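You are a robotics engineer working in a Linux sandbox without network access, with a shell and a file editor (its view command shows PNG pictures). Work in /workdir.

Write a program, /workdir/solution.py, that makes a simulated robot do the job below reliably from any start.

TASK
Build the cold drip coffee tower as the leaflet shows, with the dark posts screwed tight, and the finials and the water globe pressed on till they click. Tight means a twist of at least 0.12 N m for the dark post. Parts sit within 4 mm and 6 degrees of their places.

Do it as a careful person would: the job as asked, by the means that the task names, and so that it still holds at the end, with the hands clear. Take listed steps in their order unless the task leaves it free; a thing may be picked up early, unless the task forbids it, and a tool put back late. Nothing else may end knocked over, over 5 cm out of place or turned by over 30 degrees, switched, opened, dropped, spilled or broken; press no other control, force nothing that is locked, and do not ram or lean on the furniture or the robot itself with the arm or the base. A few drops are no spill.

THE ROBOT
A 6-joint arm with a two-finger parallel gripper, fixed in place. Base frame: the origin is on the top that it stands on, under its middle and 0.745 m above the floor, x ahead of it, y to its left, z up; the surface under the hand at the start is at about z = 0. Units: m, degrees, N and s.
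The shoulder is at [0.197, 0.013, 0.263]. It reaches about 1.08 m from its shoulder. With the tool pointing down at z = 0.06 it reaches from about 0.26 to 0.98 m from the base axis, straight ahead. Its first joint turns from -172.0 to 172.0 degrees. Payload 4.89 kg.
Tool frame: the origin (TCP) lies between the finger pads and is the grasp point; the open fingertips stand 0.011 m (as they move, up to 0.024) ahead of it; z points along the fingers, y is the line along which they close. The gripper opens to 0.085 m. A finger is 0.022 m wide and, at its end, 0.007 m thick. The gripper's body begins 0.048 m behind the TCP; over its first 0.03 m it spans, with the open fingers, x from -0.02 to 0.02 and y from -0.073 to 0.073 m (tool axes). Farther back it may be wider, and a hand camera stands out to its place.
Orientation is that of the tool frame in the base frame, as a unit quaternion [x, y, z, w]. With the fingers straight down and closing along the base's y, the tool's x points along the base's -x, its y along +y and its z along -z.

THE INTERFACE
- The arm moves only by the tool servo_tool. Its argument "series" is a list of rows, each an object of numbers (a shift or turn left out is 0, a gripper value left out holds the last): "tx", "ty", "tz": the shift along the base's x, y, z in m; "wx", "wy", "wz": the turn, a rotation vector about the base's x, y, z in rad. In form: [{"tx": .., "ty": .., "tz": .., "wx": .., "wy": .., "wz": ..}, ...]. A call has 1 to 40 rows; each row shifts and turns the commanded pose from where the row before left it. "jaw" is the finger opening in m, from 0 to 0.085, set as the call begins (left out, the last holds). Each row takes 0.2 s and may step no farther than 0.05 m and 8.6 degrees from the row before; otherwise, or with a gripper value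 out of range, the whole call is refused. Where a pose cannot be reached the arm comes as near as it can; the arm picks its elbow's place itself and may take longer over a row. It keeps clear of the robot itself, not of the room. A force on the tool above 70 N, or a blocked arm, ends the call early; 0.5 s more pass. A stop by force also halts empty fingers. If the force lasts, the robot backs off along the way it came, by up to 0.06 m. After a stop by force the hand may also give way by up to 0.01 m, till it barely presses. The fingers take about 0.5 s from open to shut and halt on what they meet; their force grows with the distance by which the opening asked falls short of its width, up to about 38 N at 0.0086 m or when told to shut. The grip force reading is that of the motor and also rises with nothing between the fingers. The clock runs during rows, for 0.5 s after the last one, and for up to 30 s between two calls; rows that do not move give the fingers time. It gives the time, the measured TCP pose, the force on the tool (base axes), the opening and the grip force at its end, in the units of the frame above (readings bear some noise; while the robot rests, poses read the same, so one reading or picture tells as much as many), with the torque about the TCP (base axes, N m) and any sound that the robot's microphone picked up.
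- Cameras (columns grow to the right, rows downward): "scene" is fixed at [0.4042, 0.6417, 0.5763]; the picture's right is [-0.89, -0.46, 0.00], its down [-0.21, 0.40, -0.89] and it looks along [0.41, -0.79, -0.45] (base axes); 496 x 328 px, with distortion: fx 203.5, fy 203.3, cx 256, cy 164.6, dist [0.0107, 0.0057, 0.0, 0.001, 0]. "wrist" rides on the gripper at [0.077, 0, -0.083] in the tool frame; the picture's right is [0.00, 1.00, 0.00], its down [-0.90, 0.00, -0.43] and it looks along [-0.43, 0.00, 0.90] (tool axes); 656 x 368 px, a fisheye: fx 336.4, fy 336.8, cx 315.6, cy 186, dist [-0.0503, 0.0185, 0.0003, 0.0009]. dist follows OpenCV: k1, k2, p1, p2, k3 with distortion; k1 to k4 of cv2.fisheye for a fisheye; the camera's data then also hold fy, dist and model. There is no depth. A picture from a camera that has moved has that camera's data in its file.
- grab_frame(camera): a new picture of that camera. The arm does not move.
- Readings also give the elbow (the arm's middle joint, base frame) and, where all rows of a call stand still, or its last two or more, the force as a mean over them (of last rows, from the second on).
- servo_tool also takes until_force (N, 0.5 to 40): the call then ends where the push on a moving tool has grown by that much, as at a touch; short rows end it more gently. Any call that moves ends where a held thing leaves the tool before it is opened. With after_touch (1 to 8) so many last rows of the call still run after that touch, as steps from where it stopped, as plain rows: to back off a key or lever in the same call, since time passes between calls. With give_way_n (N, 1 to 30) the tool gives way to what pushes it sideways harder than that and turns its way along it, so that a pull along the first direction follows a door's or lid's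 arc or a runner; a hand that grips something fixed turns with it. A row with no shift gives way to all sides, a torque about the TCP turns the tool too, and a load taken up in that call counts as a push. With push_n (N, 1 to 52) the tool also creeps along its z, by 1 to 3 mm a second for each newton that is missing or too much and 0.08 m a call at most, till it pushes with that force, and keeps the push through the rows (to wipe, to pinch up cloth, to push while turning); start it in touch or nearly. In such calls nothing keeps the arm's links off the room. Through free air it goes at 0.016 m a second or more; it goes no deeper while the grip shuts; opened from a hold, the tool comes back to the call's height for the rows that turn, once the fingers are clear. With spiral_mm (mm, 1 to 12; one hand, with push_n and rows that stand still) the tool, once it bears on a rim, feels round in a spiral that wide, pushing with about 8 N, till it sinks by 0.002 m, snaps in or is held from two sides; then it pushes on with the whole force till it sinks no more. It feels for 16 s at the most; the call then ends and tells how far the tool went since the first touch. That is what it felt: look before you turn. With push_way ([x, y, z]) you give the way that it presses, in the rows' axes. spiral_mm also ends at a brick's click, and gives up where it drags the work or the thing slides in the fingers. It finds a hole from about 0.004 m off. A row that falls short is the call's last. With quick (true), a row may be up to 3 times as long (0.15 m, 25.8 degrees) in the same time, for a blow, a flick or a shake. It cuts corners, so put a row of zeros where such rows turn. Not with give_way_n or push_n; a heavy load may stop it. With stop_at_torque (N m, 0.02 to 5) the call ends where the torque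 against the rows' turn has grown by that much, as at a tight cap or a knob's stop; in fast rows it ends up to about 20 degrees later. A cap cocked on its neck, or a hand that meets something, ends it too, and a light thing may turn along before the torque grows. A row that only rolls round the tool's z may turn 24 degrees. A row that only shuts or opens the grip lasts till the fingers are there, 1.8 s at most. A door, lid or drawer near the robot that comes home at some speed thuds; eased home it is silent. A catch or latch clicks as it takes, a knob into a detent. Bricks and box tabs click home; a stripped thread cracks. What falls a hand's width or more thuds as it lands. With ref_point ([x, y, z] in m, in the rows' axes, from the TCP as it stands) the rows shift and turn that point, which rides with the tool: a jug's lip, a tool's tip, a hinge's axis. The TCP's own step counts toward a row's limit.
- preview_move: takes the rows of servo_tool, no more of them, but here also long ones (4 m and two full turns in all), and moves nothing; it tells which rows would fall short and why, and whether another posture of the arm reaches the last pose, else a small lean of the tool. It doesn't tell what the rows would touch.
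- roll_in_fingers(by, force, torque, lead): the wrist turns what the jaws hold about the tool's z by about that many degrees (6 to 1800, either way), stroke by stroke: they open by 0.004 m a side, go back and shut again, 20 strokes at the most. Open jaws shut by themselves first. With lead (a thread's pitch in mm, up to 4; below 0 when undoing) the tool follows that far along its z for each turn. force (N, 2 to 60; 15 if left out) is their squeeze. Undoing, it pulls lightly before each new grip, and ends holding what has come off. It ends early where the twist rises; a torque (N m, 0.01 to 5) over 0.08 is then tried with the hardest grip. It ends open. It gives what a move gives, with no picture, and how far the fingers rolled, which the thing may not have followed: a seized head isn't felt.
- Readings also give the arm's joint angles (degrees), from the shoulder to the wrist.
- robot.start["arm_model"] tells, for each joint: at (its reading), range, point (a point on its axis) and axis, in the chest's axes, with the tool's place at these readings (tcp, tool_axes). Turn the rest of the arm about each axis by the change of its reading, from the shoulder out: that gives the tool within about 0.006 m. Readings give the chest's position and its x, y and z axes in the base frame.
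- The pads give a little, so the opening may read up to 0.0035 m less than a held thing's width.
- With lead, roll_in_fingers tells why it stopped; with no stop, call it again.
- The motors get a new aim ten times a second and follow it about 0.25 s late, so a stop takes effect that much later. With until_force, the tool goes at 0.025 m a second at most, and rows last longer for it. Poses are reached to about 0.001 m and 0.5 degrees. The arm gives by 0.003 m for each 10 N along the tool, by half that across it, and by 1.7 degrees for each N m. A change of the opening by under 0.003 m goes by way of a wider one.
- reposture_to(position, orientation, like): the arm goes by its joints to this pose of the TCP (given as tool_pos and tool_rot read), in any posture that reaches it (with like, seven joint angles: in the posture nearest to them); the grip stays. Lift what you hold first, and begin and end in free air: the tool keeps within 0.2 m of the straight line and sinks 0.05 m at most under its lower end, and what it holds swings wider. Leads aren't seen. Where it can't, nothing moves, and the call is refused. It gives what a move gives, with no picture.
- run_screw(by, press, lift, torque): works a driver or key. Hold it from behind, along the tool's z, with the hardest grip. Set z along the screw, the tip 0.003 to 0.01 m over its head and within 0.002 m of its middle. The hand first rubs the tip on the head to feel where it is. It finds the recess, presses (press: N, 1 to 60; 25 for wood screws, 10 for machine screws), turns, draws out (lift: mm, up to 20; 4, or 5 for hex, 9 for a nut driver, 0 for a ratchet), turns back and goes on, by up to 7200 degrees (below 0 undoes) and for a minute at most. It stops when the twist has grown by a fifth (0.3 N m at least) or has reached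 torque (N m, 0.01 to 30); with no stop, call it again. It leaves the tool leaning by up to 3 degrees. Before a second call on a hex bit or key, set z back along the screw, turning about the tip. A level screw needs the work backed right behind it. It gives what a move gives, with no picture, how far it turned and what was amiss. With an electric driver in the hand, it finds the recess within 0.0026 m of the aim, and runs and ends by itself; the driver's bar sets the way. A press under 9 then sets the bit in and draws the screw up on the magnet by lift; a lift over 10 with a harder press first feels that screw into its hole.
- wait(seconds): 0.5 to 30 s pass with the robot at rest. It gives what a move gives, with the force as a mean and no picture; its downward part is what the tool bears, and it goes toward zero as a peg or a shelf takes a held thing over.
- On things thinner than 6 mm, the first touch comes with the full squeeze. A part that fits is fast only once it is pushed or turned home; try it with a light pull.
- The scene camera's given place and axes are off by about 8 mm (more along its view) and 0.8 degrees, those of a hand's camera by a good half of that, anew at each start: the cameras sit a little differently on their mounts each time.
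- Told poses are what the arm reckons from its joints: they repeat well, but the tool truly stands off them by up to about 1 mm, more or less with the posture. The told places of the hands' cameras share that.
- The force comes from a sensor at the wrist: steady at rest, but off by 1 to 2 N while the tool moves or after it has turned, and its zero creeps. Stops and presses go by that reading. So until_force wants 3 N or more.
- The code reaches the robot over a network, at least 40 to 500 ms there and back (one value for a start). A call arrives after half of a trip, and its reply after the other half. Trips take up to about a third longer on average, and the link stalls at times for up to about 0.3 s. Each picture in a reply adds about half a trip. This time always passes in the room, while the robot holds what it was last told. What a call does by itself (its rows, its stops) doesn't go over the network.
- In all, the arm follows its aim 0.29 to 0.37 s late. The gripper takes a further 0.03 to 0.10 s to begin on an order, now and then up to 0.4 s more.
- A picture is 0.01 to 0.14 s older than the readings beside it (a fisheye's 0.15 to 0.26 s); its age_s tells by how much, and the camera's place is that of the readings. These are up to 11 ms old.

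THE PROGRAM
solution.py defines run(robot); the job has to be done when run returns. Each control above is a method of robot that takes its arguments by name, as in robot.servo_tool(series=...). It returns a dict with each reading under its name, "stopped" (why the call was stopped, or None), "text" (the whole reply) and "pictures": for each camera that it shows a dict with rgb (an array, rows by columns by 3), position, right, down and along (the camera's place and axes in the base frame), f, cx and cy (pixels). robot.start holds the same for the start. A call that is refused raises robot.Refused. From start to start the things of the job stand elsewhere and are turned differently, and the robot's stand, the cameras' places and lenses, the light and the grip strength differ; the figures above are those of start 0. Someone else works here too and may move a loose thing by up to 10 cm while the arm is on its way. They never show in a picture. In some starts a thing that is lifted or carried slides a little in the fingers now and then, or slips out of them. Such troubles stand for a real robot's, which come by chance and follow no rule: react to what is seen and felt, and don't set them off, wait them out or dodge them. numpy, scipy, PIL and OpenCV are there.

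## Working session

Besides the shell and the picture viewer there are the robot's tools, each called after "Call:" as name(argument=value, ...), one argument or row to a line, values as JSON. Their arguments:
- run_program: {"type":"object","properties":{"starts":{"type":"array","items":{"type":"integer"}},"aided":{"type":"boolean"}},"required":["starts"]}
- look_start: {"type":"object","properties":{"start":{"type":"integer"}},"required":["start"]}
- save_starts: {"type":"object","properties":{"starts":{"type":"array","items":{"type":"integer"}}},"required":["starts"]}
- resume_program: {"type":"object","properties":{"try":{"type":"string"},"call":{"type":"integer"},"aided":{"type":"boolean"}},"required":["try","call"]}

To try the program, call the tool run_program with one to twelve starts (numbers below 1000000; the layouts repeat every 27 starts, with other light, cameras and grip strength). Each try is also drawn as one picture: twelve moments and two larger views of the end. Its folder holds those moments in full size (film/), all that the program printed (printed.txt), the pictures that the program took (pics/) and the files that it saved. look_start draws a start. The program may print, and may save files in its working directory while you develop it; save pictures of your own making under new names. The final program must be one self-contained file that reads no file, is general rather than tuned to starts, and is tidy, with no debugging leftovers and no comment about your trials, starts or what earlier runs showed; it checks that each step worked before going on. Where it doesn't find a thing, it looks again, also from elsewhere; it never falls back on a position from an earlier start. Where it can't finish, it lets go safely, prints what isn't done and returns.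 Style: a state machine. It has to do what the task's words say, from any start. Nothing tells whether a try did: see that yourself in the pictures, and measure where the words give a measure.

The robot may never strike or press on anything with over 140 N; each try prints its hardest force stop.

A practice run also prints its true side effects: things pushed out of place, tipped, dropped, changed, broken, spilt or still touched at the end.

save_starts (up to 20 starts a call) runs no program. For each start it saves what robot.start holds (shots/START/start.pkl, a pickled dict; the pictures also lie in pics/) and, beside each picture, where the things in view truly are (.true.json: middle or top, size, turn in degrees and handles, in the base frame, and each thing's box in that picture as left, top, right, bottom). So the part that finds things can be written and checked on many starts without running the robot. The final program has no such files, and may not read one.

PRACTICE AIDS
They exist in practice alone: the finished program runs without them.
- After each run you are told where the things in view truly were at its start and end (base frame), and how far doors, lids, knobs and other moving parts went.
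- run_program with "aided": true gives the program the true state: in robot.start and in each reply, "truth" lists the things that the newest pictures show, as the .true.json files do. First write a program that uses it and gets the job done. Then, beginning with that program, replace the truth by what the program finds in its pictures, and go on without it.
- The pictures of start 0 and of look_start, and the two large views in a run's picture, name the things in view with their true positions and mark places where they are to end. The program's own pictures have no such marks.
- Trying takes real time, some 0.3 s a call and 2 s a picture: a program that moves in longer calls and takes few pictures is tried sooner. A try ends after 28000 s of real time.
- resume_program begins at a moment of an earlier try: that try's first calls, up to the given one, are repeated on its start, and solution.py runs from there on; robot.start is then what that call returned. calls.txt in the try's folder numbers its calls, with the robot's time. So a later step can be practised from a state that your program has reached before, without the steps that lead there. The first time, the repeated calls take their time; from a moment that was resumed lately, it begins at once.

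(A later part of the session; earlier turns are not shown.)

```bash
cd /workdir; cat src/b_vision.py src/c_finding.py
```

```text
# ---------------------------------------------------------------- vision

CAMERA_MOUNT = Pose((0.077, 0, -0.0828),
                    np.array([(0, 1, 0), (-0.9026, 0, -0.4305), (-0.4305, 0, 0.9026)]).T)
SEE_THROUGH = ('leaflet', 'rack', 'clutter')


def sample(image, pixels):
    """The image's values at these pixels, interpolated; zero outside it."""
    flat = np.asarray(pixels, np.float32).reshape(-1, 2)
    padded = np.resize(flat, (-(-max(len(flat), 1) // 512), 512, 2))
    values = cv2.remap(image, padded, None, cv2.INTER_LINEAR).reshape(-1, *image.shape[2:])
    return values[:len(flat)].reshape(*np.shape(pixels)[:-1], *image.shape[2:])


def fingertip_advance(width):
    """How far the fingertips stand ahead of the TCP at that opening."""
    return 0.011 + 0.057 * (np.sqrt(1 - ((width / 2 - 0.0055) / 0.057) ** 2) - np.cos(np.radians(40)))


def edge_tensor(colour):
    """The colour gradient's structure tensor (xx, xy, yy), with hue weighing more than shade."""
    grey = colour.mean(2, keepdims=True)
    image = cv2.GaussianBlur(grey + 2 * (colour - grey), (0, 0), 0.7)
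    dx = cv2.Scharr(image, -1, 1, 0) / 32
    dy = cv2.Scharr(image, -1, 0, 1) / 32
    return np.dstack([(dx * dx).mean(2), (dx * dy).mean(2), (dy * dy).mean(2)])


def edge_field(tensor, faint=0.025):
    """Edge strength from 0 to 1, as a vector of twice the edge normal's angle."""
    xx, xy, yy = np.moveaxis(tensor, 2, 0)
    return np.dstack([xx - yy, 2 * xy]) / (xx + yy + faint ** 2)[..., None]


class View:
    """A wrist picture with its camera, the tool's pose and the opening when it was taken."""

    def __init__(self, picture, width, correction=Pose()):
        left, _, right = np.linalg.svd(np.array([picture[k] for k in ('right', 'down', 'along')]).T)
        self.told = Pose(picture['position'], left @ right)
        self.tool = self.told @ CAMERA_MOUNT.inverse()
        self.focal = np.array([picture['f'], picture['fy']])
        self.centre = np.array([picture['cx'], picture['cy']])
        self.lens = np.r_[picture['dist'][::-1], 1]
        self.width = width
        self.rgb = picture['rgb']
        self.correct(correction)
        self.colour = self.rgb.astype(np.float32) / self.table_colour()
        self.tensor = edge_tensor(self.colour)
        self.edges = edge_field(self.tensor)

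    def correct(self, correction):
        """Applies the measured error of the camera's mount, and masks the fingers anew."""
        self.camera = self.told @ correction
        self.free = np.zeros(self.rgb.shape[:2], np.float32)
        self.free[3:-3, 3:-3] = 1
        tip, pad = fingertip_advance(self.width), self.width / 2
        blocks = [(0.012, -0.0005, 0.009, 0.001, -0.04), (0.012, 0.002, 0.017, -0.018, -0.04),
                  (0.021, -0.002, 0.032, -0.035, -0.06)]
        for side, (half, inner, outer, front, back) in itertools.product((-1, 1), blocks):
            box = itertools.product((-half, half), (side * (pad + inner), side * (pad + outer)),
                                    (tip + front, tip + back))
            pixels = self.project(self.tool(list(box))).round().astype(np.int32)
            cv2.fillConvexPoly(self.free, cv2.convexHull(pixels), 0)

    def table_colour(self):
        """The commonest near-grey colour of the picture."""
        pixels = self.rgb[::4, ::4][self.free[::4, ::4] > 0].astype(np.float32) + 1
        logs = np.log(pixels)
        greyish = (np.ptp(logs, axis=1) < 0.35) & (pixels[:, 1] > 70) & (pixels[:, 1] < 200)
        return np.median(pixels[greyish] if greyish.any() else pixels, axis=0)

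    def project(self, points, camera=None):
        local = (camera or self.camera).local(points)
        off_axis = np.hypot(local[..., 0], local[..., 1]) + 1e-12
        angle = np.minimum(np.arctan2(off_axis, local[..., 2]), 1.6)
        scale = angle * np.polyval(self.lens, angle ** 2) / off_axis
        return local[..., :2] * scale[..., None] * self.focal + self.centre

    def sight(self, pixels):
        """The directions of these pixels' rays, in the camera's axes."""
        flat = (pixels - self.centre) / self.focal
        angle = bent = np.linalg.norm(flat, axis=-1, keepdims=True)
        for _ in range(6):
            angle = bent / np.polyval(self.lens, angle ** 2)
        return np.concatenate([unit(flat) * np.sin(angle), np.cos(angle)], -1)

    def outline(self, thing, others=()):
        """The edge points of a thing that this view should show, with their normals in it."""
        eye = self.camera.p
        points, tangents = thing.shape.contour(thing.pose.local(eye))
        points, tangents = thing.pose(points), tangents @ thing.pose.R.T
        pixels = self.project(points)
        along = self.project(points + MM * tangents) - pixels
        shown = sample(self.free, pixels) > 0.99
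        sight = unit(thing.middle - eye)
        for other in others:
            aside = np.linalg.norm(np.cross(other.middle - eye, sight))
            if other is not thing and shown.any() and aside < other.extent + thing.extent:
                hull = other.shape.hull + np.array([0, 0, 1.5, 1, 0]) * MM
                shown[shown] = ~ray_hits(other.pose.local(points[shown]), other.pose.local(eye), hull)
        return points[shown], unit(along[shown])[:, ::-1] * [1, -1]

    def agreement(self, pixels, normals, edges=None):
        """From -1 to 1: how well an edge with that normal shows at each pixel."""
        doubled = np.stack([normals[:, 0] ** 2 - normals[:, 1] ** 2, 2 * normals[:, 0] * normals[:, 1]], -1)
        return (sample(self.edges if edges is None else edges, pixels) * doubled).sum(-1)

    def nearest_edges(self, pixels, normals, reach):
        """The distance along each normal to the likeliest edge, and that edge's weight."""
        steps = np.arange(-reach - 1, reach + 1.01, 0.5)
        tensors = sample(self.tensor, pixels[:, None] + steps[:, None] * normals[:, None])
        nx, ny = normals.T[:, :, None]
        slope = np.sqrt(np.maximum(tensors[..., 0] * nx * nx + 2 * tensors[..., 1] * nx * ny
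                                   + tensors[..., 2] * ny * ny, 0))
        before, here, after = slope[:, :-4], slope[:, 2:-2], slope[:, 4:]
        peaks = (here >= slope[:, 1:-3]) & (here > slope[:, 3:-1]) & (2 * here > before + after)
        best = np.argmax(peaks * here * np.exp(-(steps[2:-2] / reach) ** 2), axis=1)
        before, here, after, found = (a[np.arange(len(best)), best] for a in (before, here, after, peaks))
        fine = np.clip(0.5 * (after - before) / np.maximum(2 * here - before - after, 1e-6), -0.5, 0.5)
        offsets = steps[2:-2][best] + fine
        weights = self.agreement(pixels + offsets[:, None] * normals, normals)
        return offsets, found * np.maximum(weights, 0) ** 2


def freedoms(axes=np.eye(3), **spreads):
    """The ways a pose may be off, as twists of one spread: x, y, z in mm, rx, ry, rz in degrees."""
    twists = np.zeros((len(spreads), 6))
    for twist, (name, spread) in zip(twists, spreads.items()):
        axis = axes[:, 'xyz'.index(name[-1])]
        twist[:] = np.r_[0 * axis, np.radians(spread) * axis] if name[0] == 'r' else np.r_[spread * MM * axis, 0 * axis]
    return twists


@dataclass
class Fit:
    motion: Pose
    score: float
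    points: int


def fit(things, views, twists, others=(), pivot=None):
    """The motion, of up to some 2.5 spreads along the twists, that lays things on the views' edges."""
    pivot = things[0].middle if pivot is None else pivot
    others = [other for other in others if other not in things and other.kind not in SEE_THROUGH]

    def linearise(amounts):
        motion = Pose().twisted(amounts @ twists, pivot)
        moved = [thing.at(motion @ thing.pose) for thing in things]
        for view in views:
            outlines = [view.outline(thing, [*others, *moved]) for thing in moved]
            points, normals = (np.vstack(part) for part in zip(*outlines))
            pixels = view.project(points)
            moves = twists[:, None, :3] + np.cross(twists[:, None, 3:], points - motion(pivot))
            yield view, pixels, normals, (view.project(points + 0.01 * moves) - pixels) / 0.01

    amounts = np.zeros(len(twists))
    seen = [entry for entry in linearise(amounts) if len(entry[1])]
    if sum(len(entry[1]) for entry in seen) < 12:
        return Fit(Pose(), 0.0, 0)

    swing = np.max([np.linalg.norm(slopes, axis=2).mean(1) for *_, slopes in seen], axis=0)
    counts = np.ceil(2.5 * swing / 1.5)
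    while np.prod(2 * counts + 1) > 6000:
        counts[np.argmax(counts)] -= 1
    trials = np.stack(np.meshgrid(*[np.linspace(-2.5, 2.5, 2 * int(n) + 1) for n in counts]), -1)
    trials = trials.reshape(-1, len(twists))
    blur = float(np.clip(np.max(2.5 * swing / counts) / 2, 0.7, 3))
    total, used = 0, 0
    for view, pixels, normals, slopes in seen:
        some = slice(None, None, 1 + len(pixels) // 100)
        moved = pixels[some] + np.tensordot(trials, slopes[:, some], 1)
        total = total + view.agreement(moved, normals[some], cv2.GaussianBlur(view.edges, (0, 0), blur)).sum(1)
        used += moved.shape[1]
    amounts = trials[np.argmax(total / used - 0.008 * (trials ** 2).sum(1))]

    for reach in (2 * blur + 1.5, 3.0, 2.5, 2.0, 2.0, 1.5):
        normal, pull = np.eye(len(twists)), -amounts
        for view, pixels, normals, slopes in linearise(amounts):
            if len(pixels):
                offsets, weights = view.nearest_edges(pixels, normals, reach)
                rows = (slopes * normals).sum(2)
                weighted = rows * weights / (1 + (2.5 * offsets / reach) ** 2) / 3
                normal, pull = normal + weighted @ rows.T, pull + weighted @ offsets
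        amounts = amounts + np.linalg.solve(normal, pull)
    marks = np.concatenate([view.agreement(pixels, normals) for view, pixels, normals, _ in linearise(amounts)])
    return Fit(Pose().twisted(amounts @ twists, pivot), float(marks.sum() / max(len(marks), 12)), len(marks))


def measure_mount(views, thing):
    """The error of the camera's mount, from spots that several views share.

    These tell little of the camera's height, so that is set by a thing that stands on the table.
    """
    sift = cv2.SIFT_create(contrastThreshold=0.02, enable_precise_upscale=True)
    features = []
    for view in views:
        spots, marks = sift.detectAndCompute(cv2.cvtColor(view.rgb, cv2.COLOR_RGB2GRAY),
                                             cv2.erode(view.free, np.ones((9, 9))).astype(np.uint8))
        if len(spots) > 1:
            features.append((view.told, view.sight(np.array([spot.pt for spot in spots])), marks))
    pairs = []
    for (told_a, rays_a, marks_a), (told_b, rays_b, marks_b) in itertools.combinations(features, 2):
        matches = np.array([(best.queryIdx, best.trainIdx) for best, second
                            in cv2.BFMatcher().knnMatch(marks_a, marks_b, k=2)
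                            if best.distance < 0.7 * second.distance]).reshape(-1, 2).astype(int)
        pairs.append((told_a, rays_a[matches[:, 0]], told_b, rays_b[matches[:, 1]]))

    def correction(error, depth):
        """Shifts the camera along the tool's axes (mm) and turns it (mrad)."""
        return Pose(np.r_[error[:2], depth] * MM @ CAMERA_MOUNT.R,
                    Rotation.from_rotvec(error[2:] * MM).as_matrix())

    def misses(error, depth):
        result, mount = [error / 30], correction(error, depth)
        for told_a, rays_a, told_b, rays_b in pairs:
            a, b = told_a @ mount, told_b @ mount
            u, v, between = rays_a @ a.R.T, rays_b @ b.R.T, unit(b.p - a.p)
            plane_u, plane_v = np.cross(between, u), np.cross(between, v)
            result.append((plane_u * v).sum(1) / np.sqrt((plane_u ** 2 + plane_v ** 2).sum(1))
                          * views[0].focal[0])
        return np.concatenate(result)

    error, depth = np.zeros(5), 0.0
    for scale, spread in ((2.0, 5), (0.5, 2), (0.3, 1), (0.3, 1)):
        error = least_squares(misses, error, loss='cauchy', f_scale=scale, args=(depth,)).x
        for view in views:
            view.correct(correction(error, depth))
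        pose = fit([thing], views, freedoms(x=spread, y=spread, z=spread, rz=2)).motion @ thing.pose
        depth += pose.p[2] / MM
        thing = thing.at(pose.shifted(-pose.p[2] * UP))
    return correction(error, depth)


# ---------------------------------------------------------------- finding things

# Mean and spread of log(red / green), log(green / blue) and log(green), against the table.
COLOURS = {
    'table': ((0.0, 0.0, -0.1), (0.04, 0.05, 0.35)),
    'brown': ((0.29, 0.2, -0.5), (0.08, 0.11, 0.4)),
    'orange': ((0.39, 0.42, 0.0), (0.06, 0.1, 0.25)),
    'brass': ((0.22, 0.63, -0.2), (0.09, 0.18, 0.55)),
    'pale': ((0.14, 0.32, 0.15), (0.06, 0.1, 0.3)),
    'cream': ((0.07, 0.25, 0.38), (0.07, 0.08, 0.25)),
    'white': ((-0.04, -0.04, 0.5), (0.06, 0.07, 0.22)),
    'clear': ((-0.09, -0.03, 0.2), (0.05, 0.06, 0.2)),
    'paper': ((0.0, 0.03, 0.35), (0.05, 0.06, 0.2)),
}

# The colour of each kind of thing, and the height (mm) at which it is looked for.
LOOKS = {
    'base': ('brown', 22), 'rack': ('pale', 18), 'block': ('cream', 30),
    'ring plate': ('brown', 8), 'valve plate': ('orange', 8), 'lid': ('brown', 8),
    'dark post': ('brown', 60), 'pale post': ('pale', 70),
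    'carafe': ('clear', 25), 'glass': ('clear', 35), 'globe': ('clear', 37),
    'filter': ('white', 4), 'dish': ('white', 15), 'finial': ('brass', 10), 'valve': ('brass', 34),
}


class Chart:
    """Views laid over each other on level planes, to find things by colour and outline."""
    STEP = 0.002
    CORNER = np.array([0.16, -0.7, 0.0])
    SIZE = (500, 590)

    def __init__(self, views, hints=()):
        self.views, self.hints = views, hints
        self.places = self.CORNER + np.dstack([*np.indices(self.SIZE), np.zeros(self.SIZE)]) * self.STEP
        self.hues = []
        for view in views:
            logs = np.log(cv2.GaussianBlur(view.colour, (0, 0), 0.8) + 0.02)
            self.hues.append(np.dstack([-np.diff(logs, axis=2), logs[..., 1]]))
        self.pixels = {}

    def layers(self, colour, height):
        """For each view: how like the colour the plane at that height looks, and where it shows."""
        if height not in self.pixels:
            self.pixels[height] = [view.project(self.places + height * UP).astype(np.float32)
                                   for view in self.views]
        mean, spread = np.float32(COLOURS[colour])
        likeness = [np.exp(-(((hue - mean) / spread) ** 2).sum(2) / 3) * view.free
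                    for hue, view in zip(self.hues, self.views)]
        return [np.array([cv2.remap(image, pixels, None, cv2.INTER_LINEAR)
                          for image, pixels in zip(images, self.pixels[height])])
                for images in (likeness, [view.free for view in self.views])]

    def plane(self, colour, height):
        likeness, shown = self.layers(colour, height)
        return likeness.sum(0) / np.maximum(shown.sum(0), 2)

    def distances(self, thing, height):
        return thing.distance(self.places[::2, ::2] + height * UP).repeat(2, 0).repeat(2, 1)

    def offsets(self, reach):
        count = int(reach / self.STEP)
        return np.dstack([*np.mgrid[-count:count + 1, -count:count + 1], np.zeros((2 * count + 1,) * 2)]) * self.STEP

    def peaks(self, plane, patterns, count, apart):
        """The best places for any of the (inside, around) patterns: (match, place, pattern)."""
        matches = np.array([cv2.filter2D(plane, -1, np.float32(inside / inside.sum() - around / around.sum()))
                            for inside, around in patterns])
        best = matches.max(0)
        for _ in range(count):
            cell = np.unravel_index(best.argmax(), best.shape)
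            yield float(best[cell]), self.places[cell], matches[:, cell[0], cell[1]].argmax()
            cv2.circle(best, (int(cell[1]), int(cell[0])), int(apart / self.STEP), -1, -1)

    def leaflet(self):
        yaws = np.arange(20.0, 71, 2)
        patterns = []
        for yaw in yaws:
            x, y, _ = np.moveaxis(self.offsets(0.25) @ turn('z', yaw), 2, 0)
            inside = (x < 0) & (x > -0.016) & (np.abs(y) < Leaflet.WIDTH / 2)
            in_front = (x > 0) & (x < 0.016) & (np.abs(y) < Leaflet.WIDTH / 2)
            beside = (x < 0) & (x > -0.03) & (np.abs(np.abs(y) - Leaflet.WIDTH / 2 - 0.015) < 0.012)
            patterns.append((inside, in_front | beside))
        plane = self.plane('paper', 0.002) - 0.5 * self.plane('table', 0.002)
        match, place, pattern = next(self.peaks(plane, patterns, 1, 0))
        return Leaflet(standing(place, yaws[pattern])) if match > 0.15 else None

    def candidates(self, kind, count, known, rest=Pose()):
        """Where things of a kind may be that rest on the table in that way, each with a score."""
        shape, (colour, height) = SHAPES[kind], LOOKS[kind]
        height = rest(UP * height * MM)[2]
        period = shape.symmetry if rest.lean < 1 else 360
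        poses = [standing((0, 0, 0), yaw) @ rest for yaw in np.arange(0, period or 1, 10)]
        offsets = self.offsets(np.hypot(shape.radius, shape.height / 2 * (rest.lean > 1)) + 0.014)
        gaps = [Thing(kind, pose).distance(offsets + height * UP) for pose in poses]
        patterns = [(gap < 0, (gap > 0.003) & (gap < 0.012)) for gap in gaps]
        plane = self.plane(colour, height)
        for thing in known:
            plane[self.distances(thing, height) < 0.002] = 0
        guesses = [(match, poses[pattern].shifted(place))
                   for match, place, pattern in self.peaks(plane, patterns, count + (4 if shape.clear else 2),
                                                           np.clip(1.3 * shape.radius, 0.02, 0.045))]
        for rack in [thing for thing in known if thing.kind == 'rack' and 'post' in kind and rest.lean < 1]:
            pegs = rack.pose([(x * MM, y * MM, 0.02) for x, y in PEGS])
            guesses += [(0.7 * self.at(plane, peg), standing(peg)) for peg in pegs]
        guesses += [(0.3, hint.pose) for hint in self.hints if hint.kind == kind and rest.lean < 1]
        spreads = (10, 3) if shape.clear or kind == 'rack' else (3,)
        for match, pose in guesses:
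            if match > 0.05:
                thing = Thing(kind, pose)
                nearest = sorted(self.views, key=lambda view: np.linalg.norm(view.camera.p - thing.middle))
                for spread in spreads:
                    twists = freedoms(x=spread, y=spread, **({'rz': 4} if period else {}))
                    found = fit([thing], nearest[:5], twists, known)
                    thing = Thing(kind, found.motion @ thing.pose, found.score + min(match, 0.5))
                yield thing

    def choose(self, wanted, known, rests=lambda kind: [Pose()]):
        """The likeliest things for a list of kinds, no two in one place."""
        wanted, found = list(wanted), []
        offers = [thing for kind in set(wanted) for rest in rests(kind)
                  for thing in self.candidates(kind, wanted.count(kind), known, rest)]
        for thing in sorted(offers, key=lambda thing: -thing.score):
            apart = all(min(other.distance(thing.middle), thing.distance(other.middle)) > 0.003
                        for other in found)
            if thing.kind in wanted and thing.score > 0.75 and apart:
                wanted.remove(thing.kind)
                found.append(thing)
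        return found

    @classmethod
    def at(cls, image, points):
        """The values of a chart's image under these points."""
        cells = np.round((points - cls.CORNER)[..., :2] / cls.STEP).astype(int)
        return image[np.clip(cells[..., 0], 0, cls.SIZE[0] - 1), np.clip(cells[..., 1], 0, cls.SIZE[1] - 1)]

    def ground(self, known):
        """How far each place lies inside the table's usable part, and the unknown things on it."""
        likeness, shown = self.layers('table', 0.0)
        usable = cv2.medianBlur(likeness.max(0), 5) > 0.5
        taken = cv2.morphologyEx(np.uint8(~usable), cv2.MORPH_OPEN, np.ones((6, 6)))
        _, labels, stats, _ = cv2.connectedComponentsWithStats(taken)
        unknown = []
        for label in np.flatnonzero((stats[:, 4] > 120) & (stats[:, 4] < 6000)):
            cells = (labels == label) & (shown.sum(0) > 0.99)
            if cells.any() and all(thing.distance(self.places[cells]).min() > (0.08 if thing.kind == 'rack' else 0.005)
                                   for thing in known):
                unknown += [Thing('clutter', standing(place))
                            for place in self.places[::12, ::12][cells[::12, ::12]]]
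        for thing in known:
            usable |= self.distances(thing, 0.005) < 0.012
        return cv2.distanceTransform(np.uint8(usable), cv2.DIST_L2, 5) * self.STEP, unknown
```

```bash
cd /workdir; cat src/d_planning.py
```

```text
# ---------------------------------------------------------------- keeping clear

SHOULDER = np.array([0.06, 0.0, 0.263])
UPPER_ARM, FOREARM = 0.425, 0.392
PEDESTAL = Thing('pedestal', standing(SHOULDER * [1, 1, 0]))


def attitude(yaw, tilt=0.0):
    """The tool's axes with the fingers down, then tilted forward along the yaw."""
    return turn('ZY', [yaw, -tilt]) @ np.diag([-1.0, 1.0, -1.0])


def posture(places, axes):
    """For tool poses: the centres of balls along the arm, the last joint's angle, and which are in reach."""
    wrist3 = places - 0.242 * axes[:, :, 2]
    radius = np.hypot(*(wrist3 - SHOULDER)[:, :2].T)
    swing = heading(wrist3 - SHOULDER) - np.degrees(np.arcsin(np.minimum(0.134 / radius, 1)))
    left = polar(swing + 90)
    onward = unit(np.cross(axes[:, :, 2], left))
    span = wrist3 - 0.1 * onward - 0.134 * left - SHOULDER
    length = np.linalg.norm(span, axis=1, keepdims=True)
    along = (UPPER_ARM ** 2 - FOREARM ** 2 + length ** 2) / (2 * length)
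    elbow = along * unit(span) + np.sqrt(np.maximum(UPPER_ARM ** 2 - along ** 2, 0)) * np.cross(unit(span), left)
    balls = [share * elbow + 0.138 * left for share in np.linspace(0.5, 1, 5)]
    balls += [elbow + side * left for side in (0.027, 0.08)]
    balls += [elbow + share * (span - elbow) + 0.007 * left for share in np.linspace(0.1, 1, 9)]
    balls += [span + side * left for side in (-0.013, 0.05, 0.09, 0.134)]
    balls += [span + 0.134 * left + share * onward for share in (0.05, 0.11)]
    roll = np.degrees(np.arctan2((axes[:, :, 1] * onward).sum(1), -(axes[:, :, 0] * onward).sum(1)))
    in_reach = ((length[:, 0] < 0.807) & (length[:, 0] > 0.17) & (np.abs(roll) < 168)
                & ((span * polar(swing)).sum(1) > 0.13) & (np.abs((axes[:, :, 2] * left).sum(1)) < 0.9))
    return SHOULDER + np.stack(balls, 1), roll, in_reach


ARM_RADII = np.r_[[0.07] * 7, [0.055] * 15]


def hand_balls(width):
    """Balls (x, y, z, radius) round the fingers' ends, and round the rest of the hand and its camera."""
    pad, tip = width / 2 / MM, fingertip_advance(width) / MM
    ends = [(x, pad + 3.5, tip - back, 6.5) for x in (-7, 0, 7) for back in (4, 12, 20)]
    ends += [(x, pad + 8, tip - 28, 11) for x in (-5, 5)]
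    rest = [(x, y, z, radius) for x in (-7, 7) for y, z, radius in
            ((pad + 16, tip - 48, 19), (pad / 2 + 32, tip / 2 - 67, 21), (48, -87, 25))]
    middle = [(0, 0, -72, 27), (0, 0, -110, 49), (0, 0, -155, 49), (0, 0, -200, 52), (0, 0, -260, 55),
              (85, 0, -100, 45)]
    mirror = [1, -1, 1, 1]
    return np.vstack([ends, np.multiply(ends, mirror)]) * MM, np.vstack([rest, np.multiply(rest, mirror), middle]) * MM


def thing_balls(thing):
    """Balls that together cover a thing."""
    across = np.arange(-6, 7) * 0.014
    levels = np.linspace(0.004, thing.shape.height - 0.004, 1 + int(thing.shape.height / 0.014))
    points = thing.pose(list(itertools.product(across, across, levels)))
    depths = -thing.distance(points)
    points = points[(depths > -0.002) & (depths < 0.016)]
    return np.c_[points, np.full(len(points), 0.012)]


class Body:
    """The robot, with an opening and perhaps a load (in the tool's axes), among things."""
    FAR = 0.04

    def __init__(self, things, width, load=None, floor=0.0):
        self.things, self.floor = things, floor
        ends, rest = hand_balls(width)
        self.balls = np.vstack([ends, rest, *([thing_balls(load)] if load else [])])
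        self.ends, self.hand = len(ends), len(ends) + len(rest)

    def clearance(self, poses, touching=None):
        """The room round the robot at each pose, below zero where it can't be there.

        With a list of things that are being worked at, the load isn't counted, nor are the
        fingers' ends against these things and the table.
        """
        places, axes = np.array([pose.p for pose in poses]), np.array([pose.R for pose in poses])
        links, _, in_reach = posture(places, axes)
        balls = self.balls if touching is None else self.balls[:self.hand]
        centres = np.concatenate([places[:, None] + balls[:, :3] @ axes.transpose(0, 2, 1), links], 1)
        radii = np.broadcast_to(np.r_[balls[:, 3], ARM_RADII], centres.shape[:2])
        gaps = centres[..., 2] - radii
        gaps[:, :len(balls)] -= self.floor
        if touching is not None:
            gaps[:, :self.ends] = self.FAR
        for thing in [PEDESTAL, *self.things]:
            near = np.linalg.norm(centres - thing.middle, axis=2) < thing.extent + radii + self.FAR
            near[:, :self.ends] &= thing not in (touching or ())
            near[:, len(balls):] &= thing is not PEDESTAL
            if near.any():
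                gaps[near] = np.minimum(gaps[near], thing.distance(centres[near]) - radii[near])
        return np.where(in_reach, np.minimum(gaps.min(1), self.FAR), -1.0)

    def column(self, foot):
        """Poses straight above this one, as far up as the robot can go."""
        poses = [foot.shifted(rise * UP) for rise in (0, 0.02, 0.04, 0.06, 0.09, 0.12, 0.15, 0.19, 0.24, 0.3)]
        room = self.clearance(poses, ())
        blocked = np.flatnonzero(room[1:] < max(min(room[0], 0), -0.5) - 0.003)
        return poses[:blocked[0] + 1] if len(blocked) else poses

    def route(self, start, goal):
        """Poses to go through: up from the start, across, and down to the goal; None if there is no way."""
        ups, downs = self.column(start), self.column(goal)
        poses = ups + downs + stations(start, goal)
        room = self.clearance(poses)
        places = np.array([pose.p for pose in poses])
        turns = np.array([Rotation.from_matrix(pose.R).as_quat() for pose in poses])
        lengths = (np.linalg.norm(places[:, None] - places, axis=2) + 0.04
                   + 0.1 * np.arccos(np.minimum(np.abs(turns @ turns.T), 1)))
        upright = np.zeros(lengths.shape, bool)
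        upright[0, :len(ups)] = upright[len(ups):len(ups) + len(downs), len(ups)] = True
        for margin in (0.02, 0.008, 0.0):
            links = np.where(np.outer(room >= margin, room >= margin) | upright, lengths, 0)
            sure = upright.copy()
            for _ in range(400):
                before = dijkstra(links, indices=0, return_predecessors=True)[1]
                path = [len(ups)]
                while path[0] > 0:
                    path.insert(0, before[path[0]])
                if path[0] < 0:
                    break
                doubtful = [leg for leg in zip(path, path[1:]) if not sure[leg]]
                if not doubtful:
                    return [poses[index] for index in path[1:]]
                a, b = max(doubtful, key=lambda leg: lengths[leg])
                if self.clearance(between(poses[a], poses[b], 0.015, 6)).min() >= margin:
                    sure[a, b] = sure[b, a] = True
                else:
                    links[a, b] = links[b, a] = 0
        return None


def between(start, goal, step, degrees):
    """Poses at even steps from after the start up to the goal."""
    twist = start.twist_to(goal)
    count = int(max(np.linalg.norm(twist[:3]) / step, np.degrees(np.linalg.norm(twist[3:])) / degrees)) + 1
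    return [start.twisted(twist * (index + 1) / count, start.p) for index in range(count)]


def stations(start, goal, count=90):
    """Poses strewn about the way from start to goal, turned the way round that the wrist allows."""
    ends = np.array([start.p, goal.p])
    axes = np.array([start.R, goal.R])
    yaws = heading(axes[:, :, 1]) - 90
    tilts = np.degrees(np.arctan2(-axes[:, 2, 0], -axes[:, 2, 2]))
    wound = heading(ends - SHOULDER) - posture(ends, axes)[1]
    yaws = wound + wrap(yaws - wound)
    chance = np.random.default_rng(0)
    poses = []
    for share in np.linspace(0, 1, count):
        weights = np.array([1 - share, share])
        place = weights @ ends + chance.normal(0, 0.06, 3) * [1, 1, 0] + chance.uniform(0, 0.28) * UP
        poses.append(Pose(place, attitude(weights @ yaws, weights @ tilts)))
    return poses


# ---------------------------------------------------------------- the parts and their places

@dataclass
class Part:
    """How a kind of part is gripped and where it sits (mm)."""
    width: float        # between the fingers
    low: float          # the fingertips stay so far above its foot
    band: float         # the height of the middle of what they grip
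    seat: float         # the height of its foot in the tower
    entry: float        # how deep it goes onto or into its mate
    mate: str
    joint: str = 'rests'
    outer: bool = False


PARTS = {
    'dark post': Part(22, 64, 83, 28, 7, 'studs', 'screws', outer=True),
    'carafe': Part(44, 59.5, 68, 24, 5, 'base'),
    'ring plate': Part(68, 1.8, 6, 117, 26, 'dark post'),
    'glass': Part(51, 47, 60, 119, 8, 'ring plate'),
    'filter': Part(10, 37, 42, 131, 58, 'glass'),
    'dish': Part(54, 7, 12, 182.5, 6.5, 'glass'),
    'pale post': Part(18.5, 76, 94, 127, 16, 'dark post', outer=True),
    'valve plate': Part(68, 1.8, 6, 231, 20, 'pale post'),
    'finial': Part(17.5, 2, 8, 241, 10, 'pale post', 'clicks', outer=True),
    'valve': Part(28, 30, 34.5, 212, 29, 'valve plate'),
    'globe': Part(52, 65, 72, 251, 13, 'valve', 'clicks'),
    'lid': Part(17.5, 18.5, 24, 323.5, 6.5, 'globe'),
}

# The leaflet's steps: a kind of part, and its pose on the base.
STEPS = [(kind, standing(polar(corner, POST_CIRCLE * part.outer) * MM + part.seat * MM * UP))
         for kind, part in PARTS.items() for corner in CORNERS[:3 if part.outer else 1]]


@dataclass
class Grasp:
    hand: Pose          # the tool in the part's axes
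    width: float
    cost: float = 0.0
    skew: float = 0.0   # the closing fingers turn the part by so many degrees

    @property
    def opening(self):
        return self.width + (0.022 if self.width < 0.06 else 0.011) + abs(self.skew) * 0.7 * MM


def grasps(kind, to_mount):
    """The ways to hold an upright part, the best first; to mount it fewer will do than to shift it."""
    part = PARTS[kind]

    def grasp(spot, yaw, tilt, width, cost, skew=0):
        axes = attitude(yaw + skew, tilt)
        tip = (part.low + 11 * abs(np.sin(np.radians(tilt)))) * MM
        band = max(part.band * MM, tip + 0.002)
        ahead = (band - tip) / np.cos(np.radians(tilt)) - fingertip_advance(width * MM)
        place = np.array([spot * MM, 0, band]) + ahead * axes[:, 2]
        return Grasp(Pose(place, axes), width * MM, cost + abs(tilt) / 16 + 0.05 * (tilt < 0) + abs(skew) / 10, skew)

    if 'plate' in kind:
        found = [grasp(9, 0, 0, part.width, 0), grasp(9, 180, 0, part.width, 0.3)]
        if not to_mount:
            found += [grasp(spot, yaw, tilt, 26, 0.5 + spot / 100) for spot in (44, 54, 62)
                      for yaw in (0, 180) for tilt in range(-42, 43, 6)]
            found += [grasp(58, yaw, tilt, 26, 1, skew) for skew in (-24, -12, 12, 24)
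                      for yaw in (0, 180) for tilt in (-36, -30, -24, 24, 30, 36)]
    else:
        most = 0 if to_mount and part.joint == 'screws' else 16 if kind == 'valve' and to_mount else 24
        found = [grasp(0, 0, tilt, part.width, 0) for tilt in range(-most, most + 1, 8)]
    return sorted(found, key=lambda grasp: grasp.cost)


@dataclass
class Stand:
    """A pose of the tool at a part, and how good it is."""
    tool: Pose
    merit: float


def best_stand(part, grasp, body, rise, touching=()):
    """The best turn of a grasp round a part, with room to come and go from that far above; or None."""
    turns = np.arange(0, 360, part.shape.symmetry or 10)
    tools = [part.pose @ standing((0, 0, 0), angle) @ grasp.hand for angle in turns]
    room = body.clearance(tools + [tool.shifted(rise * UP) for tool in tools], touching).reshape(2, -1).min(0)
    roll = posture(np.array([tool.p for tool in tools]), np.array([tool.R for tool in tools]))[1]
    merits = np.where(room >= 0, 80 * np.minimum(room, 0.007) + 15 * np.minimum(room, 0.03) - 0.4 * np.abs(roll) / 180, -np.inf)
    return Stand(tools[merits.argmax()], merits.max()) if room.max() >= 0 else None


def hover_height(kind):
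    """How far above its grasp the open hand is clear of a part, and sees it well."""
    return max(SHAPES[kind].height - PARTS[kind].low * MM + 0.022, 0.05)


@dataclass
class Transfer:
    """A part, how to grip it, and the spot where it is to be put down (None: in the tower)."""
    thing: Thing
    grasp: Grasp
    merit: float
    spot: Pose = None


class World:
    """What is known of the table: the base and the steps done on it, loose parts, and other things."""
    LOOK_GAP = 0.022

    def __init__(self):
        self.leaflet = None
        self.base = None
        self.done = 0
        self.loose = []
        self.others = []
        self.ground = None

    def seat(self, step):
        kind, pose = STEPS[step]
        return Thing(kind, self.base.pose @ pose)

    def tower(self, steps=None):
        if self.base is None:
            return []
        built = [self.seat(step) for step in range(self.done if steps is None else steps)]
        built = [thing.at(thing.pose.shifted(-THREAD_DEPTH * UP)) if thing.kind == 'dark post' else thing
                 for thing in built]
        return [self.base, Thing('studs', self.base.pose), *built]

    def things(self, but=None):
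        return [thing for thing in self.tower() + self.loose + self.others if thing is not but]

    def things_at(self, step, but):
        """The things that will be about when that step is due."""
        later = {kind for kind, _ in STEPS[step:]}
        return (self.tower(step) + self.others
                + [thing for thing in self.loose if thing.kind in later and thing is not but])

    def follow_tower(self, views, spread=2):
        """Corrects the base's pose by the tower's solid parts; returns whether they showed there."""
        tower = self.tower()
        found = fit([thing for thing in tower if not thing.shape.clear], views,
                    freedoms(x=spread, y=spread, rz=spread), tower + self.loose, self.base.pose.p)
        if found.score > 0.35:
            self.base.pose = found.motion @ self.base.pose
        return found.score > 0.35

    def find_seat(self, view, held):
        """The pose of the seat that is due, by the parts it lies on; None if the tower isn't there."""
        self.loose.append(held)
        shown = self.follow_tower([view])
        self.loose.remove(held)
        seat, things = self.seat(self.done), self.tower() + [held]
        mates = [thing for thing in things if thing.kind == PARTS[seat.kind].mate]
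        mates = [mate for mate in mates if mate.distance(seat.pose.p) < 0.003] or mates
        twists = freedoms(x=0.7, y=0.7, **({'rz': 0.7} if len(mates) > 1 or mates[0].shape.symmetry else {}))
        return fit(mates, [view], twists, things, seat.pose.p).motion @ seat.pose if shown else None

    def find_tower(self, chart):
        """Looks for the tower all over the table, at every turn; returns whether it showed."""
        base = max(chart.candidates('base', 1, []), key=lambda thing: thing.score, default=None)
        if base is None or base.score < 0.55:
            return False
        trials = []
        for yaw in range(0, 360 if self.done else 120, 8):
            self.base = base.at(standing(base.pose.p, yaw))
            tower = self.tower()
            marks = [thing for thing in tower if thing.kind in ('studs', 'dark post', 'pale post', 'finial')]
            found = fit(marks, chart.views, freedoms(x=0.5, y=0.5, rz=2), tower, base.pose.p)
            trials.append((found.score, found.motion @ self.base.pose))
        score, self.base.pose = max(trials, key=lambda trial: trial[0])
        return score > 0.3

    def update(self, views, load):
        """Finds the tower, the parts still needed and whatever else is about; returns whether the tower showed."""
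        chart = Chart(views, self.loose + self.others)
        if not self.follow_tower(views, 3) and not self.find_tower(chart):
            return False
        known = self.tower() + [self.leaflet]
        wanted = [kind for kind, _ in STEPS[self.done:]] + ['rack', 'block']
        if load:
            wanted.remove(load.kind)
        large = [kind for kind in wanted if SHAPES[kind].symmetry or kind == 'block']
        found = chart.choose(large, known)
        found += chart.choose([kind for kind in wanted if kind not in large], known + found)
        self.ground, unknown = chart.ground(known + found)
        self.loose = [thing for thing in found if thing.kind in PARTS]
        self.others = [self.leaflet] + [thing for thing in found if thing.kind not in PARTS] + unknown
        return True

    def pick_stand(self, thing, grasp, things):
        return best_stand(thing, grasp, Body(things, grasp.opening), hover_height(thing.kind))

    def seat_stand(self, step, grasp, things):
        seat = self.seat(step)
        part = PARTS[seat.kind]
        mates = [thing for thing in things if thing.distance(thing_balls(seat)[:, :3]).min() < 0.006]
        rise = max(part.entry * MM + self.LOOK_GAP, hover_height(seat.kind))
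        return best_stand(seat, grasp, Body(things, grasp.width + 0.012), rise, mates)

    def mounting(self, thing, step, things):
        """The best way to take a part from where it is to its seat, or None."""
        best = None
        for grasp in grasps(thing.kind, True):
            if best and best.merit > 2 - grasp.cost:
                break
            pick = self.pick_stand(thing, grasp, things)
            place = pick and self.seat_stand(step, grasp, things)
            if place and (best is None or pick.merit + place.merit - grasp.cost > best.merit):
                best = Transfer(thing, grasp, pick.merit + place.merit - grasp.cost)
        return best

    def free_spots(self, thing):
        """Poses on the table where a part would have room, the handiest first."""
        cells = np.array(list(itertools.product(np.arange(0.24, 0.9, 0.015), np.arange(-0.5, 0.45, 0.015), [0])))
        cells = cells[(np.abs(np.linalg.norm(cells - PEDESTAL.pose.p, axis=1) - 0.6) < 0.26)
                      & (Chart.at(self.ground, cells) > 0.025)]
        hull, spots = thing.shape.hull, []
        for yaw in np.arange(0, thing.shape.symmetry or 1, 20):
            points = cells[:, None] + np.c_[hull[:, :2], np.full(len(hull), 0.008)] @ turn('z', yaw).T
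            room = np.min([other.distance(points) for other in self.things(thing)], axis=0)
            room = (np.minimum(room, Chart.at(self.ground, points) + 0.01) - hull[:, 2]).min(1)
            way = np.linalg.norm(cells - thing.pose.p, axis=1) + np.linalg.norm(cells - self.base.pose.p, axis=1)
            spots += [(length - 12 * min(gap, 0.05), standing(cell, yaw))
                      for length, gap, cell in zip(way, room, cells) if gap > 0.025]
        chosen = []
        for _, pose in sorted(spots, key=lambda spot: spot[0]):
            if all(np.linalg.norm(pose.p - other.p) > 0.04 or abs(pose.yaw - other.yaw) > 25 for other in chosen):
                chosen.append(pose)
                yield pose

    def shifting(self, thing, step):
        """A way to move a part now to a spot from which it can be mounted in its turn, or None."""
        now, then = self.things(thing), self.things_at(step, thing)
        picks = [(self.pick_stand(thing, grasp, now), grasp) for grasp in grasps(thing.kind, False)]
        picks = sorted([(pick.merit - grasp.cost, grasp) for pick, grasp in picks if pick], key=lambda entry: -entry[0])
        best = None
        for spot in itertools.islice(self.free_spots(thing), 50 if picks else 0):
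            later = self.mounting(thing.at(spot), step, then)
            for merit, grasp in picks[:4] if later else ():
                put = self.pick_stand(thing.at(spot), grasp, now)
                if put and (best is None or merit + put.merit + later.merit > best.merit + 0.15):
                    best = Transfer(thing, grasp, merit + put.merit + later.merit, spot)
        return best

    def next_transfer(self):
        """First fetches parts that couldn't be mounted from where they are; else does the step that is due."""
        last_steps = {kind: step for step, (kind, _) in enumerate(STEPS) if step >= self.done}
        due = STEPS[self.done][0]
        for thing in self.loose:
            step = last_steps[thing.kind]
            then = [other for other in self.things_at(step, thing) if other.kind != thing.kind or other not in self.loose]
            if thing.kind != due and not self.mounting(thing, step, then):
                shift = self.shifting(thing, step)
                if shift:
                    return shift
        ready = [thing for thing in self.loose if thing.kind == due]
        ways = [self.mounting(thing, self.done, self.things(thing)) for thing in ready]
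        if any(ways):
            return max(filter(None, ways), key=lambda way: way.merit - np.linalg.norm(way.thing.pose.p))
        return next(filter(None, (self.shifting(thing, self.done) for thing in ready)), None)
```

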